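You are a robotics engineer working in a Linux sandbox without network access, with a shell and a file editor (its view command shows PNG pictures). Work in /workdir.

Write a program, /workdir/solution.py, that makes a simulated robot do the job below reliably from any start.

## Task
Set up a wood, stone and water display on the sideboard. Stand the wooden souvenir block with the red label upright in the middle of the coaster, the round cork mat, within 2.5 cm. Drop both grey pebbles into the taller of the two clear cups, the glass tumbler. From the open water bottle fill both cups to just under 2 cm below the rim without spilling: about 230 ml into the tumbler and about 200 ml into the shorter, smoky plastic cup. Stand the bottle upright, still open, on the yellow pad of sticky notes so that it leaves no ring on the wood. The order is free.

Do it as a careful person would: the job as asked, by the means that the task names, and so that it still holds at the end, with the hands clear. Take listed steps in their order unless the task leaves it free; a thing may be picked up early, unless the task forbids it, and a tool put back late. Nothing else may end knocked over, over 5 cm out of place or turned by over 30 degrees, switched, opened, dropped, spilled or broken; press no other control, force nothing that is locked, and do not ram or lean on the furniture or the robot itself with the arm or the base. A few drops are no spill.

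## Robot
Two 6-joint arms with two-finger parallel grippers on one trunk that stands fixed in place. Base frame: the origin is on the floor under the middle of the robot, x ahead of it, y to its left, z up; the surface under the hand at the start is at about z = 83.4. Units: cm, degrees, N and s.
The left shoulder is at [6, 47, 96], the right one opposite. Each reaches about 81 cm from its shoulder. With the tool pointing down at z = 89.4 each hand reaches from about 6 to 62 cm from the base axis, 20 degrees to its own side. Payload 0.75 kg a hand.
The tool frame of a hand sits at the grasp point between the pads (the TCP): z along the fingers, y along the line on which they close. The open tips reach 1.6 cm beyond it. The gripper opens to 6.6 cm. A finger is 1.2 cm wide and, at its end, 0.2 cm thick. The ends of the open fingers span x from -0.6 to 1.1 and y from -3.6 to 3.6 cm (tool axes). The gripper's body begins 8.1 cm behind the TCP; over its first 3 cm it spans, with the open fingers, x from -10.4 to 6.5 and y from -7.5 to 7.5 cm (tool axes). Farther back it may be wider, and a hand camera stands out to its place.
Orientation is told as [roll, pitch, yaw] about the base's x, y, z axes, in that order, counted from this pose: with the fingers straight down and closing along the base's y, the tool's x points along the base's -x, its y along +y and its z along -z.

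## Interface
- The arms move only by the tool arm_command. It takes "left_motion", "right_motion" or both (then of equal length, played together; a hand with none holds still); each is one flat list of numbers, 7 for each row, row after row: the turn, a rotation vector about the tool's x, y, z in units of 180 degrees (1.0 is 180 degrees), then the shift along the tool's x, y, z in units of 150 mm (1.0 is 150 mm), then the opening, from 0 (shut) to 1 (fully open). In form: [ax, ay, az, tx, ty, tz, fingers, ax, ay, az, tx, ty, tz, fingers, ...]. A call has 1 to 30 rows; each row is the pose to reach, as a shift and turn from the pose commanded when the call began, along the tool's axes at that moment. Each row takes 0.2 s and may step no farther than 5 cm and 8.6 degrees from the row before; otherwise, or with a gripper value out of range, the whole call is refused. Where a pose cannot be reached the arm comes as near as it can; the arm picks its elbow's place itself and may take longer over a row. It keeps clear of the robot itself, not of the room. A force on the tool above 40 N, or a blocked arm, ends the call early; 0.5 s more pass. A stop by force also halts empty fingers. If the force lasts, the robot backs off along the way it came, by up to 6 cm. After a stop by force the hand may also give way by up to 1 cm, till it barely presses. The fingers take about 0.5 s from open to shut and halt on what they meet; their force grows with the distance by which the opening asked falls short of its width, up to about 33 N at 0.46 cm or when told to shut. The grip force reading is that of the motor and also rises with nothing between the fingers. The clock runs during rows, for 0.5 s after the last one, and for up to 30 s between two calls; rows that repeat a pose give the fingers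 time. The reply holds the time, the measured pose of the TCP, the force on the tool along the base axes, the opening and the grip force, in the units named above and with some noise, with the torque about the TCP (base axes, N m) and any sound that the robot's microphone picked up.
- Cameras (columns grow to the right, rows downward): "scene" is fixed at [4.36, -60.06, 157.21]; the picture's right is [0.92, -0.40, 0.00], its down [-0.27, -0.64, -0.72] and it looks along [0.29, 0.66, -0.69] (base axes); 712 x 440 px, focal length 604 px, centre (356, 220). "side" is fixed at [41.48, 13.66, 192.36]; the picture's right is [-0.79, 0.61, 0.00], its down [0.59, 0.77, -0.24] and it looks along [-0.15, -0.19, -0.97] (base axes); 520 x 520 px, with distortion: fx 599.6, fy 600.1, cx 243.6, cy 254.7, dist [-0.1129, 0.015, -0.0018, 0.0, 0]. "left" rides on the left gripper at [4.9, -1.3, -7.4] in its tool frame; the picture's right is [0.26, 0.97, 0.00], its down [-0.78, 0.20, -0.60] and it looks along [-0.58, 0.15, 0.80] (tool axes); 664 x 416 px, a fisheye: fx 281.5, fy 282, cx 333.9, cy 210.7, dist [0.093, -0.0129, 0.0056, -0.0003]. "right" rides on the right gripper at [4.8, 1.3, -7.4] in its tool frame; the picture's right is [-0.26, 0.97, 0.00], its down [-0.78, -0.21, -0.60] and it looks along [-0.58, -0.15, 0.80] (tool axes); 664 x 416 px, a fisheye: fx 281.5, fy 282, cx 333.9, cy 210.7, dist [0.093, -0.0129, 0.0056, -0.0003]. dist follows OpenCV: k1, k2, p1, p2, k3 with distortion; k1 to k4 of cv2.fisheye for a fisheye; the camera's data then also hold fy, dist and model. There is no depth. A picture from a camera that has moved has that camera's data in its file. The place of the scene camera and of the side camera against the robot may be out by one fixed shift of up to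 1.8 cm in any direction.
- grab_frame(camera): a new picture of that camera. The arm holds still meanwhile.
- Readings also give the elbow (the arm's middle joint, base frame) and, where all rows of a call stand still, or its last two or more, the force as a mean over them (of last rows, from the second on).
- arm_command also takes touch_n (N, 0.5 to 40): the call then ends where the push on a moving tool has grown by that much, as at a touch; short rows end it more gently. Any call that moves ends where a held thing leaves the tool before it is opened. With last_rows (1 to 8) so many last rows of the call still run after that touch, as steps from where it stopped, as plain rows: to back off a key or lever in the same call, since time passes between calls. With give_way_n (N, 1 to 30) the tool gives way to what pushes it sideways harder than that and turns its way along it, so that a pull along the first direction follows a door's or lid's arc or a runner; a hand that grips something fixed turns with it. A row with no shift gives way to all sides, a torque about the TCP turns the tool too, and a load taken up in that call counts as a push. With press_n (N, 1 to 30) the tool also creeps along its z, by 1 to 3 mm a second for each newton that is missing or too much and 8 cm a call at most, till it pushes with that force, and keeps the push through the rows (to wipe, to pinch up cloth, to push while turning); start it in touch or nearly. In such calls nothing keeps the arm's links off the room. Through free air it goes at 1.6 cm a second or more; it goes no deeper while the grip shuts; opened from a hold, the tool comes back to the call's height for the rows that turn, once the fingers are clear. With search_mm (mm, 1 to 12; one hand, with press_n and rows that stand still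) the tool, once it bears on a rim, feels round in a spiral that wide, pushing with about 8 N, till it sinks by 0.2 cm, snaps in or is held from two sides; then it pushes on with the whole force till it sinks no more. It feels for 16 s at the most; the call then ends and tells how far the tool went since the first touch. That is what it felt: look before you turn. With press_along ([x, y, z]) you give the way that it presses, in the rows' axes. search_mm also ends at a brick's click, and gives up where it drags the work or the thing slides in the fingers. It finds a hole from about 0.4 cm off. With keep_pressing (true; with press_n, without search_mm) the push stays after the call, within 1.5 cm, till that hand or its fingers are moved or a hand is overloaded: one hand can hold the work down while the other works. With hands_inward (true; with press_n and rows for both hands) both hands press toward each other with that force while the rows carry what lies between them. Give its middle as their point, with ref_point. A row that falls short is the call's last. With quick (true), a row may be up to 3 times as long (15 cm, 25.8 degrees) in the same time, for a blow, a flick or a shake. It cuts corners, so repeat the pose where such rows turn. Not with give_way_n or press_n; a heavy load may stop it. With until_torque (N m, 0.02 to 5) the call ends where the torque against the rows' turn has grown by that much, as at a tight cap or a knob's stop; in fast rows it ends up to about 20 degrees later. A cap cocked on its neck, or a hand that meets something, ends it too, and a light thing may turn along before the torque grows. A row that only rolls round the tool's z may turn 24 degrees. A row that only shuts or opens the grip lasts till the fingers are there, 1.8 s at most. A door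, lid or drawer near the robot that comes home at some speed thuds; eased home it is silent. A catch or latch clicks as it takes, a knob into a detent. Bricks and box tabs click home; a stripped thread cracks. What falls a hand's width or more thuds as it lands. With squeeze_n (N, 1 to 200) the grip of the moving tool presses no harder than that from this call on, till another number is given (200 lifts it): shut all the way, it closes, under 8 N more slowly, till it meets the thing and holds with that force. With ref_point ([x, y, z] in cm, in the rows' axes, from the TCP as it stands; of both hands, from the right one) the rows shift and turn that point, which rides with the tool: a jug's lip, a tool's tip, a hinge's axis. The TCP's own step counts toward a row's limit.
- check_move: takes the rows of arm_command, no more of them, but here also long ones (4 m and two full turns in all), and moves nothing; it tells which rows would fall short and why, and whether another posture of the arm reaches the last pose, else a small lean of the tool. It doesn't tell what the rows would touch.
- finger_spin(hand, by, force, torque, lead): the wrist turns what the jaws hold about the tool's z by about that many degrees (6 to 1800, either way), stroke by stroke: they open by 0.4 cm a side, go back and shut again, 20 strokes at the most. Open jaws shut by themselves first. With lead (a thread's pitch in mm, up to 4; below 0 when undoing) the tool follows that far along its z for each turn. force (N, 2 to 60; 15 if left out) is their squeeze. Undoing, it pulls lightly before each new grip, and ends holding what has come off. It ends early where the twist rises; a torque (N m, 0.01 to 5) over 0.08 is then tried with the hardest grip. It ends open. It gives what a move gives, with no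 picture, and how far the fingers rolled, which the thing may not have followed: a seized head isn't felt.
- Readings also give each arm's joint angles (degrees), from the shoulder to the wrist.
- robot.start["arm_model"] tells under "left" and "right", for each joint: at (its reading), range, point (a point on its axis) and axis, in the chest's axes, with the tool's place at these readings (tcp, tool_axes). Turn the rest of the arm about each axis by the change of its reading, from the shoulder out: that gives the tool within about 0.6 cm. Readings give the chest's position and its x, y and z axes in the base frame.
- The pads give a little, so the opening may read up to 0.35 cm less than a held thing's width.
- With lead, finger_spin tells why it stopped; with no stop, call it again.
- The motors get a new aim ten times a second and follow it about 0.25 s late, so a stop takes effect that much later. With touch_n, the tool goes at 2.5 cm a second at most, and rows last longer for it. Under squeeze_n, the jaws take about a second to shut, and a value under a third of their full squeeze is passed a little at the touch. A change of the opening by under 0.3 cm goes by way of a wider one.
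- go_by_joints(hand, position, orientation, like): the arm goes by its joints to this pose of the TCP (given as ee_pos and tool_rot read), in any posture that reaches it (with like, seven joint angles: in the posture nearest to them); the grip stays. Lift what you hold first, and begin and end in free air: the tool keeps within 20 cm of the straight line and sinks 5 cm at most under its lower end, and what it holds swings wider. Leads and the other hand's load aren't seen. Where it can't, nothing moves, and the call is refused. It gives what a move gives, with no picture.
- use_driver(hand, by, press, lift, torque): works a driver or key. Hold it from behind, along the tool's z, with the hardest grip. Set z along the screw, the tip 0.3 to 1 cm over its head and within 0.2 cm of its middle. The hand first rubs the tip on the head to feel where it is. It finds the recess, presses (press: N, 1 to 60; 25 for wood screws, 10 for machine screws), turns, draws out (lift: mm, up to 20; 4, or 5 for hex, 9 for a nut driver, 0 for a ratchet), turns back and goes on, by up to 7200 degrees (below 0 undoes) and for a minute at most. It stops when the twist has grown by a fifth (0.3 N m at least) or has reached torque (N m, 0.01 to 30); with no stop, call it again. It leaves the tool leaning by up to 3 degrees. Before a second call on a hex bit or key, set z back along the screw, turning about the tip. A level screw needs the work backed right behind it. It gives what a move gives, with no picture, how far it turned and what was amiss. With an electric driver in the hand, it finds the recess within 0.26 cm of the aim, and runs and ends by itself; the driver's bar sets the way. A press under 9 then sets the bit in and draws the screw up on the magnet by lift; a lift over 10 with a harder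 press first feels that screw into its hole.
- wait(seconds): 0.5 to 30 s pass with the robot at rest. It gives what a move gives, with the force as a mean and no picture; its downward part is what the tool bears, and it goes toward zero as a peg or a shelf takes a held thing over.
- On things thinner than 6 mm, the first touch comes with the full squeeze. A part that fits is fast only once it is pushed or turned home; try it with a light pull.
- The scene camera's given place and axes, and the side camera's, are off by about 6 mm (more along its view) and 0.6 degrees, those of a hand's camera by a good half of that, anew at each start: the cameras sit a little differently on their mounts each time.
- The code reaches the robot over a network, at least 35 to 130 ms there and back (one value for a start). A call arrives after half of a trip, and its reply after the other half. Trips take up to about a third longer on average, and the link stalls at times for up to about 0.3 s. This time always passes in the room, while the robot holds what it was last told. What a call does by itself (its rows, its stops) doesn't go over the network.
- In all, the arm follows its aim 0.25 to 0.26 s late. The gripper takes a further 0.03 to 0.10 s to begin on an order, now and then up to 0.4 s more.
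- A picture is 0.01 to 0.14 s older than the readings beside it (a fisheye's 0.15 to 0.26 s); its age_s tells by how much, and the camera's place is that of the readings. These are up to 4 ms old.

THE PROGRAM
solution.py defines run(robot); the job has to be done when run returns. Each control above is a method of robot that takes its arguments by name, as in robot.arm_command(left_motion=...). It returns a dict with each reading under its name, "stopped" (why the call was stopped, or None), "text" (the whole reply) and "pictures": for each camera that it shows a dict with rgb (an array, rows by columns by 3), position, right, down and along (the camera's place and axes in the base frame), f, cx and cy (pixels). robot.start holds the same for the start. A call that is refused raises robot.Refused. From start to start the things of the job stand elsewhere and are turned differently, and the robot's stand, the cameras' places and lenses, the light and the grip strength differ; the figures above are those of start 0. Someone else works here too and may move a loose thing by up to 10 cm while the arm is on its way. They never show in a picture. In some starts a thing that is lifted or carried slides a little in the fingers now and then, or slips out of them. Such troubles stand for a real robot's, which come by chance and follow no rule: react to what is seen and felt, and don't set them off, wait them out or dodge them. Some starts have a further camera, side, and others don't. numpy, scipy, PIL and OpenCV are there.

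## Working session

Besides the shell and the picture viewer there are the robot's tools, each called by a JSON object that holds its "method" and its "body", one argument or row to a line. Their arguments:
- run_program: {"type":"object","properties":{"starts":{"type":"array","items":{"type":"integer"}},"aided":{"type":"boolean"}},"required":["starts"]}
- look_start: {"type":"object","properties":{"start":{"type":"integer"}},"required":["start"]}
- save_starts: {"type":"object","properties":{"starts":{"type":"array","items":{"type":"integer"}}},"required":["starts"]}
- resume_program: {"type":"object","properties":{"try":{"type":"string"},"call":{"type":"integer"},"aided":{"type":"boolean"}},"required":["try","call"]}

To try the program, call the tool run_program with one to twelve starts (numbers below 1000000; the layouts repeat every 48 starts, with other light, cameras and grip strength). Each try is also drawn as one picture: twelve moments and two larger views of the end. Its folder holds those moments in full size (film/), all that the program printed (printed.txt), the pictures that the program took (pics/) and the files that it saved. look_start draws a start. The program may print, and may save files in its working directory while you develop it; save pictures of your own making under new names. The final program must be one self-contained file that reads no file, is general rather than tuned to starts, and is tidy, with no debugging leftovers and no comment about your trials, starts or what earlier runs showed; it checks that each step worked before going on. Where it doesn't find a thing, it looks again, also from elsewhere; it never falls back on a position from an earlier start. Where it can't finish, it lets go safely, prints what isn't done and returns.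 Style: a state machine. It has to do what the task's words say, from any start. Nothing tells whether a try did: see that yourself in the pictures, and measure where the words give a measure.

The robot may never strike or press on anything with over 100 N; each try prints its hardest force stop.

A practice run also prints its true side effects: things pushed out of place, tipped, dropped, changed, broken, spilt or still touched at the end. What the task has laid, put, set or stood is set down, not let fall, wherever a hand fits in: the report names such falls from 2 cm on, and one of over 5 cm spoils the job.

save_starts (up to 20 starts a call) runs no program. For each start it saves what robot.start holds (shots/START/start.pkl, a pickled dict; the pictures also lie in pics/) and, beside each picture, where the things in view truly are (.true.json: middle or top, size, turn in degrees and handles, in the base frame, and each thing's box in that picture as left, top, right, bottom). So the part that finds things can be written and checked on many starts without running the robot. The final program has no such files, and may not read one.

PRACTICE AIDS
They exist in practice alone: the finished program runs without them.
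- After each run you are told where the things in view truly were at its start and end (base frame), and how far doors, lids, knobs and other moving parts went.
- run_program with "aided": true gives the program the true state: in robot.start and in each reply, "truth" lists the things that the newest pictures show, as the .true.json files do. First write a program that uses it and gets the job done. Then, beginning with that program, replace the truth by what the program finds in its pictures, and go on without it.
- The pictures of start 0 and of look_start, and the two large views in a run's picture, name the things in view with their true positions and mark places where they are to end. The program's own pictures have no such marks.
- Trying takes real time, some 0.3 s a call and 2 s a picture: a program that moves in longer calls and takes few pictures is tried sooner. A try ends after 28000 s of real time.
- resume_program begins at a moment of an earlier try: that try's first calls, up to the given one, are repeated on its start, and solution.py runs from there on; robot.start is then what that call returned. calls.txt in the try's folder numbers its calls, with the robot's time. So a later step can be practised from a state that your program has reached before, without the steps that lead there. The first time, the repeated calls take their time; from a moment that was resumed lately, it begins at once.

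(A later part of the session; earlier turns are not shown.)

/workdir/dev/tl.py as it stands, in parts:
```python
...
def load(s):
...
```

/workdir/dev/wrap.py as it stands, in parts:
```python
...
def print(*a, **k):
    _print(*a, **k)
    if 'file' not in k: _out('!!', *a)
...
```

```bash
cd /workdir; cat src/60_hand.py src/55_scene.py
```

```text
# ---------------------------------------------------------------- a hand

HELD_DOUBT = (0.06, 0.7, 0.1, 0.02)


def reading_axes(angles):
    return Rotation.from_euler("xyz", angles, degrees=True).as_matrix() @ TOOL_DOWN


def lengths_along(places, axes, step, swing):
    """The running length of a row of poses, in steps of so many cm or degrees."""
    turns = np.degrees(np.linalg.norm(turn_of(axes[1:] @ np.swapaxes(axes[:-1], 1, 2)), axis=1))
    return np.r_[0, np.cumsum(np.maximum(np.linalg.norm(np.diff(places, axis=0), axis=1) / step, turns / swing) + 1e-6)]


class Hand:
    """One arm, moved by its true joint angles: the readings plus the offsets that the survey finds."""

    def __init__(self, robot, side):
        self.robot, self.side = robot, side
        self.offsets = np.zeros(6)
        self.note(robot.start)
        self.aim = self.readings.copy()
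        self.target = self.readings.copy()
        self.opening = FULL_OPENING
        self.load, self.grip, self.held_width = None, None, 0.0
        self.way_out, self.way_in, self.halted = [], [], False
        camera, axes = Camera(robot.start["pictures"][side]), reading_axes(robot.start[side + "_tool_rot"])
        self.told_mount = camera.posed(axes.T @ (camera.place - robot.start[side + "_ee_pos"]), axes.T @ camera.axes)
        self.mount = calibrate_mount(self.told_mount, robot.start["pictures"][side]["rgb"])

    def note(self, reply):
        self.time = float(reply["t"])
        self.readings = np.radians(np.delete(reply[self.side + "_joint angles"], 2))
        self.width = float(reply[self.side + "_grip_width"])
        self.force = np.array(reply[self.side + "_wrist_force"], float)

    @property
    def joints(self):
        return self.readings + self.offsets

    @property
    def bend(self):
        return 1 if self.joints[4] > 0 else -1

    @property
    def pose(self):
        return forward(self.side, self.joints)[:2]

    @property
    def goal(self):
        return forward(self.side, self.target)[:2]

    @property
    def body(self):
        return Body(self.side, self.width, placed_balls(self.load, *self.grip) if self.load else NO_BALLS)

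    @property
    def room(self):
        return self.body.room(self.joints)

    def grasp(self, name, origin, axes, width, force):
        """Shut the fingers on a thing at a pose, which should leave them within a range of widths."""
        self.set_fingers(0.0, squeeze_n=force)
        if not width[0] < self.width < width[1]:
            raise Trouble(f"the fingers found no hold on the {name}")
        tcp, tool = self.pose
        self.load, self.grip, self.held_width = name, (tool.T @ (origin - tcp), tool.T @ axes), self.width
        self.way_in, self.way_out = self.way_out, []

    def release(self, opening):
        self.load = None
        self.set_fingers(opening)

    @property
    def holds(self):
        return self.load is not None and self.width > 0.6 * self.held_width

    def tool_for(self, origin, axes):
        """The tool poses that bring the held thing to these poses."""
        tool = axes @ self.grip[1].T
        return origin - tool @ self.grip[0], tool

    def held_pose(self):
        tcp, tool = self.pose
        return tcp + tool @ self.grip[0], tool @ self.grip[1]

    @property
    def tilt(self):
        return tilt_of(self.held_pose()[1])

    def check_grip(self, view):
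        """Learn from a view, its own or the other hand's, how the held thing has slid or turned in the fingers."""
        tcp, tool = (view.tcp, view.tool) if view.side == self.side else self.pose
        origin, axes = tcp + tool @ self.grip[0], tool @ self.grip[1]
        guesses = [(origin - slide * axes[:, 2], axes) for slide in (0.0, 0.8, 1.6, 2.4)]
        score, origin, axes = best_fit(SHAPES[self.load], view, guesses, tcp, HELD_DOUBT, 0.6)
        if score > LEAST_CLOSE_LIKENESS[self.load]:
            self.grip = tool.T @ (origin - tcp), tool.T @ axes

    def command(self, aims, **options):
        """One call through these joint aims."""
        place, axes, _ = forward(self.side, self.aim)
        places, turns, _ = forward(self.side, aims)
        rows = np.c_[turn_of(axes.T @ turns) / np.pi, (places - place) @ axes / 15,
                     np.full(len(aims), self.opening / FULL_OPENING)]
        reply = self.robot.arm_command(**{self.side + "_motion": rows.ravel().tolist()}, **options)
        self.note(reply)
        self.aim = aims[-1]
        stop = reply["stopped"] or ("a pose was out of reach" if "out of reach" in reply["text"] else None)
        if stop:
            self.aim, self.target, self.halted = self.readings.copy(), self.joints, True
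            raise Trouble(f"the {self.side} arm stopped: {stop}")
        if self.load and not self.holds:
            raise Trouble(f"the {self.load} slipped out of the fingers")

    def follow(self, path, step=4.5, swing=8.0, keep_trim=True):
        """Move smoothly along true joint angles by at most so many cm and degrees a row."""
        trim = self.aim - self.target + self.offsets
        path = np.vstack([self.target, path])
        fading = np.ones(len(path)) if keep_trim else np.linspace(1, 0, len(path))
        aims = path - self.offsets + trim * fading[:, None]
        length = lengths_along(*forward(self.side, aims)[:2], step, swing)
        calls = int(np.ceil(1.4 * length[-1] / 28))
        rows = int(np.ceil(1.4 * length[-1] / calls))
        time = np.arange(1, rows + 1) / rows
        eased = time - 0.35 * np.sin(2 * np.pi * time) / (2 * np.pi)
        for call in range(calls):
            marks = (call + eased) / calls * length[-1]
            self.target = np.array([np.interp(marks[-1], length, joint) for joint in path.T])
            self.command(np.array([np.interp(marks, length, joint) for joint in aims.T]).T)

    def solve(self, place, axes):
        joints, spare = inverse(self.side, place, axes, self.bend)
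        if spare.min() < -3:
            raise Trouble(f"the {self.side} arm cannot reach there")
        return joints

    def line(self, place, axes=None, **pace):
        """Move the tool straight to a pose."""
        start, start_axes = self.goal
        share = np.linspace(0, 1, 21)[1:, None]
        turns = turn(share * turn_of((start_axes if axes is None else axes) @ start_axes.T))
        self.follow(self.solve(start + share * (place - start), turns @ start_axes), **pace)

    def shift(self, by, **pace):
        self.line(self.goal[0] + by, **pace)

    def catch_up(self, share):
        """Let the next move make up for a share of what the soft joints trail behind their target."""
        self.target = self.target + share * np.clip(self.joints - self.target, -0.04, 0.04)

    def settle(self, within=0.2, tries=4):
        target, (goal, goal_axes) = self.target, self.goal
        for _ in range(tries):
            place, axes = self.pose
            if np.linalg.norm(place - goal) < within and np.linalg.norm(turn_of(axes @ goal_axes.T)) < within / 14:
                break
            self.catch_up(0.8)
            self.follow(target[None], step=0.8)

    def touch_down(self, place, axes, early):
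        """Lower the tool until its fingertips or its load bear lightly, at a place or up to so much above it.

        The joints' friction also holds the tool for a while, so a halt well above the place has to last longer.
        """
        self.line(place + (early + 0.4) * UP, axes, step=1.0)
        self.settle(0.3, 2)
        stuck = 0.0
        for height in np.arange(early, -4.0, -0.4):
            before = np.array([self.pose[0][2], forward(self.side, self.aim)[0][2]])
            self.catch_up(0.3)
            self.line(place + height * UP, axes)
            sunk, pushed = before - [self.pose[0][2], forward(self.side, self.aim)[0][2]]
            stuck = 0.0 if sunk > 0.6 * pushed else stuck + pushed - sunk
            enough = np.interp(self.pose[0][2] - place[2], [0.6, 1.6], [0.7, 2.8])
            if (stuck > enough and self.force[2] > 7.5) or (stuck > 0.7 and self.force[2] > 22):
                self.shift(min(stuck, 1.6) * UP)
                return
        raise Trouble(f"the {self.side} hand found nothing to bear on")

    def rise(self, height, obstacles):
        """Go straight up to a height over the sideboard, or as far as the arm and the room allow."""
        place, axes = self.goal
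        places = place + np.arange(1.0, TABLE + height - place[2])[:, None] * UP
        if len(places):
            joints, spare = inverse(self.side, places, np.broadcast_to(axes, places.shape + (3,)), self.bend)
            floor = min(obstacles.gap(self.body, self.target), 2.0) - 0.3
            fine = np.cumprod((spare > 3) & (obstacles.gap(self.body, joints) > floor)).astype(bool)
            if fine.any():
                self.follow(joints[fine], step=2.0)

    def back_out(self):
        while self.way_out:
            self.line(*self.way_out.pop(0), step=1.5)

    def travel(self, joints, obstacles):
        """Take the empty hand to a posture by a clear way."""
        def solve(q):
            return q, np.degrees(np.minimum(q - JOINT_RANGES[:, 0], JOINT_RANGES[:, 1] - q).min(-1))

        def solve_bent(q):
            return q, np.minimum(solve(q)[1], np.degrees(q[..., 4] * self.bend - 0.15))

        same_bend = joints[4] * self.bend > 0
        path = plan_route(self.body, obstacles, self.target, joints, solve_bent if same_bend else solve,
                          np.radians([14, 14, 14, 16, 20, 20]), 5.0)
        straight = np.flatnonzero(np.abs(path[:, 4]) < 0.2)
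        if not same_bend:
            first, last = max(straight[0] - 1, 0), min(straight[-1] + 1, len(path) - 1)
            self.follow(path[:first + 1], keep_trim=False)
            self.take_posture(path[last])
            path = path[last:]
        self.follow(path, keep_trim=False)

    def take_posture(self, joints):
        """Go by the joints: this passes the straight wrist, which rows cannot, and makes the commanded pose known."""
        aim = joints - self.offsets
        place, axes, _ = forward(self.side, aim)
        reply = self.robot.go_by_joints(
            hand=self.side, position=place.tolist(), like=np.insert(np.degrees(aim), 2, 0.0).tolist(),
            orientation=Rotation.from_matrix(axes @ TOOL_DOWN).as_euler("xyz", degrees=True).tolist())
        self.note(reply)
        if reply["stopped"] or np.abs(self.readings - aim).max() > 0.15:
            self.aim, self.target, self.halted = self.readings.copy(), self.joints, True
            raise Trouble(f"the {self.side} arm did not take its posture")
        self.aim, self.target, self.halted = aim, joints, False

    def carry(self, place, axes, obstacles, **pace):
        """Take the held thing to a tool pose by a clear and low way, tilting it no further than at either end."""
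        def state_of(tcp, tool):
            thing = tool @ self.grip[1]
            lean = np.cross(UP, thing[:, 2])
            tilt = unit(lean) * np.arctan2(np.linalg.norm(lean), thing[2, 2])
            return np.r_[tcp, tilt[:2], np.radians(heading_of((turn(-tilt) @ thing)[:, 0]))]

        def solve(states):
            tilts = turn((states[..., 3:] * [1, 1, 0]).reshape(-1, 3)).reshape(states.shape[:-1] + (3, 3))
            return inverse(self.side, states[..., :3], tilts @ about(2, states[..., 5]) @ self.grip[1].T, self.bend)

        start, goal = state_of(*self.goal), state_of(place, axes)
        goal[5] = start[5] + (goal[5] - start[5] + np.pi) % (2 * np.pi) - np.pi
        self.follow(plan_route(self.body, obstacles, start, goal, solve, np.array([5, 5, 5, 0, 0, 0.25]), 3.5, 0.04),
                    **pace)

    def set_fingers(self, opening, **options):
        """Open or shut the fingers and wait until they are at rest."""
        if opening != self.opening:
            self.opening, before = opening, -1.0
            while abs(self.width - before) > 0.06 and abs(self.width - opening) > 0.1:
                before = self.width
                self.command(np.array([self.aim] * 2), **options)

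    def rest(self, seconds):
        self.command(np.array([self.aim] * max(round((seconds - 0.5) / 0.2), 1)))

    def look(self, still=True):
        """A picture, by default after the arm has come to rest."""
        if still:
            self.rest(0.7)
        return self.view_of(self.robot.grab_frame(camera=self.side)["pictures"][self.side])

    def view_of(self, picture):
        camera = Camera(picture)
        tool = camera.axes @ self.told_mount.axes.T
        readings = inverse(self.side, camera.place - tool @ self.told_mount.place, tool, self.bend)[0]
        mask = finger_mask(self.mount, self.width, 4)
        view = View(self.side, readings, self.mount, np.ascontiguousarray(picture["rgb"]), mask)
        view.locate(self.offsets)
        return view
# ---------------------------------------------------------------- where the things are

FOOTPRINTS = {"coaster": 5.0, "block": 2.5, "trophy": 3.0, "chest": 6.5, "bottle": 3.2, "tumbler": 3.4, "cup": 3.2,
              "pad": 3.8, "lid": 1.6, "pebble": 1.1}
LEAST_LIKENESS = {"coaster": 0.5, "block": 0.42, "trophy": 0.3, "chest": 0.35, "bottle": 0.3, "tumbler": 0.28,
                  "cup": 0.28, "pad": 0.35, "lid": 0.4, "pebble": 0.22, "wall": 0.2, "lamp": 0.3}
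LEAST_CLOSE_LIKENESS = {"coaster": 0.4, "block": 0.4, "bottle": 0.4, "tumbler": 0.36, "cup": 0.36, "pad": 0.4, "pebble": 0.38}
SUPPORTS = {"block": ("coaster", COASTER_HEIGHT), "bottle": ("pad", PAD_HEIGHT)}
NEEDED = ("coaster", "block", "bottle", "tumbler", "cup", "pad", "pebble 1", "pebble 2")
STANDING_DOUBT = (0.012, 0.3, 0.6, 0.08)


class Scene:
    """The things' poses on the sideboard, as far as the pictures have told."""

    def __init__(self):
        self.places = {}

    def without(self, *names):
        return {name: pose for name, pose in self.places.items() if name not in names}

    def base_of(self, name, pose):
        """How high over the sideboard a thing stands at a pose."""
        support, height = SUPPORTS.get(name, (None, 0.0))
        return height if support in self.places and flat_distance(pose, self.places[support]) < 3.5 else 0.0

    def frame(self, name):
        pose = self.places[name]
        return on_table(pose, self.base_of(name, pose)), about(2, pose[2])

    def candidates(self, name, views, places, yaw=None):
        """Likeness and pose of what looks like a thing near these places and overlaps no other thing."""
        kind = kind_of(name)
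        stacked = [each for thing, (support, _) in SUPPORTS.items() if name in (thing, support) for each in (thing, support)]
        others = Obstacles(self.without(name, *stacked))

        def has_room(xy):
            return others.distance(np.c_[xy, np.full(len(xy), TABLE + 0.2)]) > FOOTPRINTS[kind] - 0.9

        found = search(SHAPES[kind], views, places[has_room(places)], 6, yaw)
        return [(score, pose) for score, pose in found if score > LEAST_LIKENESS[kind] and has_room(pose[None, :2])[0]]

    def survey(self, views):
        """Find everything afresh, the plainest things first."""
        self.places = {}
        self.find_along("wall", views, grid(np.arange(40, 90, 0.25), [-25.0]))
        area = grid(np.arange(20, self.places.get("wall", [76])[0], 0.6), np.arange(-62, 50, 0.6))
        for name in ("coaster", "block", "trophy", "chest", "bottle", "tumbler", "cup", "pad", "lid", "pebble 1", "pebble 2"):
            found = self.candidates(name, views, area)
            if found:
                self.places[name] = found[0][1]
        if "wall" in self.places:
            rightmost = min(pose[1] for pose in self.places.values())
            self.find_along("lamp", views, grid(self.places["wall"][0] - np.arange(9, 4, -0.5), np.arange(rightmost - 3, -85, -0.3)))

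    def find_along(self, name, views, places):
        """Put a fixture at the first of these places that looks nearly as much like it as any."""
        poses = np.c_[places, np.zeros(len(places))]
        scores = SHAPES[name].likeness(views, poses, 0.3)
        if scores.max() > LEAST_LIKENESS[name]:
            self.places[name] = poses[np.argmax(scores > 0.78 * scores.max())]

    def around(self, name, reach):
        steps = grid(span(reach, 0.6), span(reach, 0.6))
        return self.places[name][:2] + steps[np.hypot(*steps.T) <= reach]

    def put(self, name, origin, axes):
        self.places[name] = np.r_[origin[:2], np.radians(heading_of(axes[:, 0]))]

    def refind(self, name, views, reach, unturned=False):
        """Look for a thing in views within reach of where it was. Tells whether it was found."""
        pose, found = self.places[name], []
        yaw = pose[2] if unturned and name == "block" else None
        for base in {0.0, self.base_of(name, pose)}:
            raised = [view.within(on_table([0, 0], base), np.eye(3)) for view in views]
            found += self.candidates(name, raised, self.around(name, reach), yaw)
        if found:
            self.places[name] = max(found, key=lambda entry: entry[0])[1]
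        return bool(found)

    def spot(self, name, view):
        """A thing's origin and axes as a hand sees them, if the view shows it about where it should be."""
        shape, (origin, axes) = SHAPES[kind_of(name)], self.frame(name)
        steps = span(7.0 if name == "block" else 1.5, 0.5)
        poses = [np.zeros(3)] + [pose for _, pose in search(shape, [view.within(origin, axes)], grid(steps, steps), 2, 0)]
        guesses = [(origin + axes @ [x, y, 0], axes @ about(2, yaw)) for x, y, yaw in poses]
        score, *frame = best_fit(shape, view, guesses, view.tcp, STANDING_DOUBT, 0.4)
        return frame if score > LEAST_CLOSE_LIKENESS[kind_of(name)] else None

    def pebbles_inside(self, view):
        """How many pebbles a view from above shows on the tumbler's bottom."""
        origin, axes = self.spot("tumbler", view) or self.frame("tumbler")
        views = [view.within(origin + INSIDES["tumbler"][0][0] * UP, axes)]
        poses = grid(span(2.6, 0.2), span(2.6, 0.2), [0.0])
        poses = poses[np.hypot(poses[:, 0], poses[:, 1]) < 2.6]
        best = peaks(poses, SHAPES["pebble"].likeness(views, poses, 0.12), 1.6, 2)
        return int((SHAPES["pebble"].likeness(views, np.array(best), 0.12) > 0.34).sum())
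```

```bash
cd /workdir; ls runs/011_start104 runs/011_start106; cat runs/011_start106/dev.txt; cat runs/011_start106/calls.txt | cut -c1-200
```

```text
runs/011_start104:
calls.txt
dev.txt
film
film.png
log.pkl
pics
printed.txt
solution.py

runs/011_start106:
calls.txt
dev.txt
film
film.png
log.pkl
pics
printed.txt
solution.py
  0   0.0 == survey None
 10   8.8    TEXT stopped in row 4 (right hand): the force on the tool passed its limit at 40 N (the readings are from after the stop) (hand on the other arm); the commanded pose is now the measured one ['stops so far: 1, the hardest at 40 N', 'stopped in row 4 (right hand): the force on the tool passed its limit at 40 N (the readings are from after the stop) (hand on the other arm); the commanded pose is now the measured one']
 10  10.3 !! Trouble: the right arm stopped: stopped in row 4 (right hand): the force on the tool passed its limit at 40 N (the readings are from after the stop) (hand on the other arm); the commanded pose is now the measured one.
 10  10.3 == recover None
 11  10.3    TEXT None ['stops so far: 1, the hardest at 40 N']
 11  11.2 == survey None
 12  11.2    TEXT None ['stops so far: 1, the hardest at 40 N']
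 13  13.9    TEXT None ['stops so far: 1, the hardest at 40 N']
 15  14.7    TEXT None ['stops so far: 1, the hardest at 40 N']
 16  16.7    TEXT None ['stops so far: 1, the hardest at 40 N']
 18  17.6    TEXT None ['stops so far: 1, the hardest at 40 N']
 19  19.5    TEXT stopped in row 1 (right hand): the force on the tool passed its limit at 40 N (the readings are from after the stop) (hand on the other arm); the commanded pose is now the measured one ['stops so far: 2, the hardest at 40 N', 'stopped in row 1 (right hand): the force on the tool passed its limit at 40 N (the readings are from after the stop) (hand on the other arm); the commanded pose is now the measured one']
 19  20.2 !! Trouble: the right arm stopped: stopped in row 1 (right hand): the force on the tool passed its limit at 40 N (the readings are from after the stop) (hand on the other arm); the commanded pose is now the measured one.
 19  20.2 == recover None
 20  20.2    TEXT None ['stops so far: 2, the hardest at 40 N']
 20  21.1 == finish None
 21  21.1    TEXT None ['stops so far: 2, the hardest at 40 N']
 22  24.8    TEXT None ['stops so far: 2, the hardest at 40 N']
 22  28.0 !! Not done: stand the block on the coaster.
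 22  28.0 !! Not done: drop one pebble into the tumbler.
 22  28.0 !! Not done: drop the other pebble into the tumbler.
 22  28.0 !! Not done: fill the tumbler.
 22  28.0 !! Not done: fill the plastic cup.
 22  28.0 !! Not done: stand the bottle on the pad.
 22  28.0 real 64 s, cpu 1 s, pictures 7
1 2.5 s arm_command
2 3.3 s arm_command
3 3.5 s grab_frame
4 5.1 s arm_command
5 6.2 s arm_command
6 6.3 s grab_frame
7 8.0 s arm_command
8 8.8 s arm_command
9 8.9 s grab_frame
10 10.3 s arm_command
11 11.2 s go_by_joints
12 13.9 s arm_command
13 14.7 s arm_command
14 14.8 s grab_frame
15 16.7 s arm_command
16 17.6 s arm_command
17 17.7 s grab_frame
18 19.5 s arm_command
19 20.2 s arm_command
20 21.1 s go_by_joints
21 24.8 s arm_command
22 28.0 s arm_command
```

View /workdir/runs/011_start106/film.png

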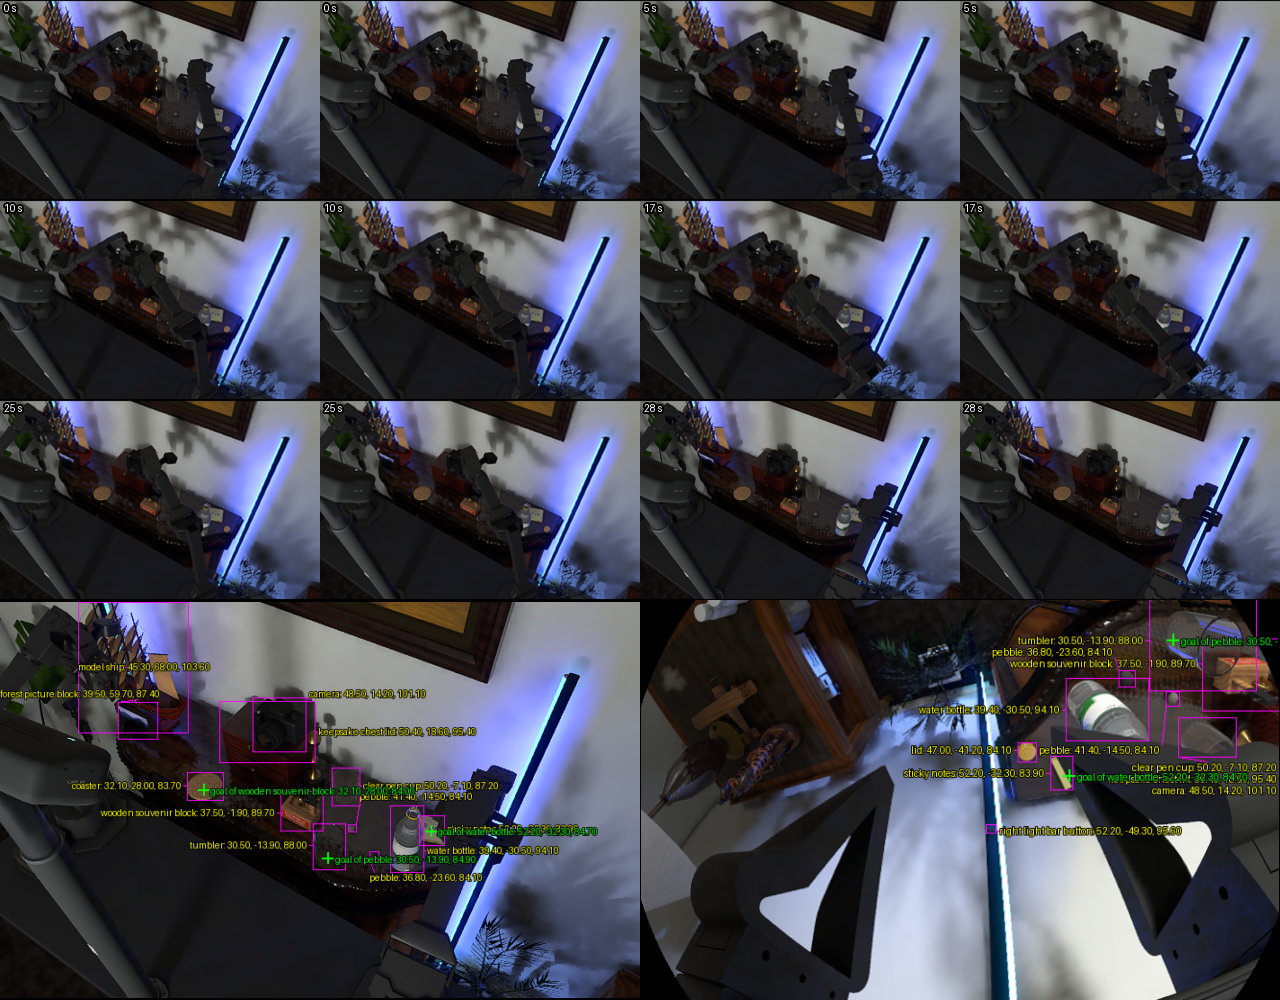

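```bash
cd /workdir; cat > /tmp/t.py <<'E'
import pickle, numpy as np
for s in range(48):
    d=pickle.load(open(f'shots/{s}/start.pkl','rb'))
    print(s, np.round(d['left_ee_pos']), np.round(d['left_tool_rot']), np.round(d['right_ee_pos']), np.round(d['right_tool_rot']))
E
python /tmp/t.py
```

```text
0 [ 30.  47. 116.] [0. 0. 0.] [ 29. -20. 113.] [-0.  0.  0.]
1 [ 27.  10. 113.] [ 1.  0. -0.] [ 27. -11. 113.] [-0.  0.  0.]
2 [ 30.  47. 116.] [-0.  0. -0.] [ 37. -40. 113.] [-0.  0.  0.]
3 [ 30.  47. 116.] [-0.  0. -0.] [ 36. -46. 113.] [0. 0. 0.]
4 [ 30.  47. 116.] [0. 0. 0.] [ 33. -50. 113.] [ 0.  0. -0.]
5 [ 27.  10. 113.] [ 1.  0. -0.] [ 30. -19. 113.] [-0.  0.  0.]
6 [ 28.   7. 113.] [1. 0. 0.] [ 28. -22. 113.] [-0.  0.  0.]
7 [ 30.  47. 116.] [-0.  0.  0.] [ 29. -35. 113.] [-0.  0.  0.]
8 [ 30.  47. 116.] [0. 0. 0.] [ 29. -20. 113.] [-0.  0.  0.]
9 [ 30.  47. 118.] [ 0.  0. -0.] [ 26. -33. 118.] [-0.  0.  0.]
10 [ 30.  47. 116.] [0. 0. 0.] [ 29. -20. 113.] [-0.  0.  0.]
11 [ 28.   9. 113.] [ 0.  0. -0.] [ 31. -18. 113.] [-0.  0. -0.]
12 [ 30.  47. 116.] [-0.  0. -0.] [ 36. -38. 113.] [-0.  0.  0.]
13 [ 30.  47. 116.] [0. 0. 0.] [ 29. -37. 119.] [-0.  0.  0.]
14 [ 30.  47. 117.] [ 0.  0. -0.] [ 28. -31. 117.] [-0.  0.  0.]
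15 [ 30.  47. 116.] [-0.  0.  0.] [ 35. -35. 113.] [-0.  1.  0.]
16 [ 28.   8. 113.] [ 1.  0. -0.] [ 28. -22. 113.] [-0.  0.  0.]
17 [ 30.  47. 116.] [-0.  0. -0.] [ 30. -29. 116.] [-0.  0.  0.]
18 [ 30.  47. 116.] [0. 0. 0.] [ 32. -27. 113.] [-0.  0.  0.]
19 [ 30.  47. 116.] [0. 0. 0.] [ 31. -34. 113.] [-0.  0.  0.]
20 [ 28.   8. 113.] [ 0.  0. -0.] [ 28. -22. 117.] [-0.  0. -0.]
21 [ 28.   7. 113.] [1. 0. 0.] [ 27. -23. 116.] [-0.  0.  0.]
22 [ 30.  47. 116.] [0. 0. 0.] [ 35. -38. 113.] [-0.  0. -0.]
23 [ 28.   7. 113.] [ 1.  0. -0.] [ 30. -19. 113.] [-0.  0.  0.]
24 [ 30.  47. 118.] [0. 0. 0.] [ 29. -30. 118.] [-0.  0. -0.]
25 [ 30.  47. 116.] [0. 0. 0.] [ 29. -20. 113.] [-0.  0.  0.]
26 [ 30.  47. 116.] [0. 0. 0.] [ 33. -43. 113.] [-0.  0.  0.]
27 [ 30.  47. 116.] [0. 0. 0.] [ 39. -43. 113.] [-0.  0.  0.]
28 [ 30.  47. 116.] [0. 0. 0.] [ 29. -30. 113.] [-0.  0.  0.]
29 [ 30.  47. 116.] [0. 0. 0.] [ 27. -32. 117.] [-0.  0.  0.]
30 [ 30.  47. 116.] [ 0.  0. -0.] [ 33. -43. 113.] [-0.  0. -0.]
31 [ 28.   8. 113.] [1. 0. 0.] [ 31. -17. 113.] [-0.  0.  0.]
32 [ 30.  47. 116.] [0. 0. 0.] [ 34. -35. 113.] [-0.  0.  0.]
33 [ 30.  47. 116.] [0. 0. 0.] [ 36. -35. 113.] [-0.  0.  0.]
34 [ 30.  47. 116.] [0. 0. 0.] [ 28. -22. 113.] [-0.  0.  0.]
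35 [ 30.  47. 117.] [ 0.  0. -0.] [ 30. -29. 117.] [-0.  0.  0.]
36 [ 30.  47. 116.] [-0.  0. -0.] [ 29. -41. 113.] [-0.  0.  0.]
37 [ 30.  47. 116.] [0. 0. 0.] [ 30. -20. 113.] [-0.  0.  0.]
38 [ 28.   6. 113.] [ 1.  0. -0.] [ 31. -17. 113.] [-0.  0.  0.]
39 [ 30.  47. 117.] [0. 0. 0.] [ 29. -30. 117.] [-0.  0.  0.]
40 [ 30.  47. 116.] [0. 0. 0.] [ 32. -27. 113.] [-0.  0.  0.]
41 [ 30.  47. 116.] [ 0.  0. -0.] [ 30. -19. 113.] [-0.  0.  0.]
42 [ 30.  47. 116.] [0. 0. 0.] [ 34. -36. 113.] [-0.  0.  0.]
43 [ 30.  47. 116.] [0. 0. 0.] [ 29. -20. 113.] [-0.  0.  0.]
44 [ 30.  47. 116.] [0. 0. 0.] [ 30. -29. 117.] [-0.  0.  0.]
45 [ 30.  47. 116.] [ 0.  0. -0.] [ 29. -30. 116.] [-0.  0.  0.]
46 [ 30.  47. 116.] [0. 0. 0.] [ 29. -21. 113.] [-0.  0.  0.]
47 [ 30.  47. 116.] [0. 0. 0.] [ 37. -42. 113.] [-0.  0.  0.]
```

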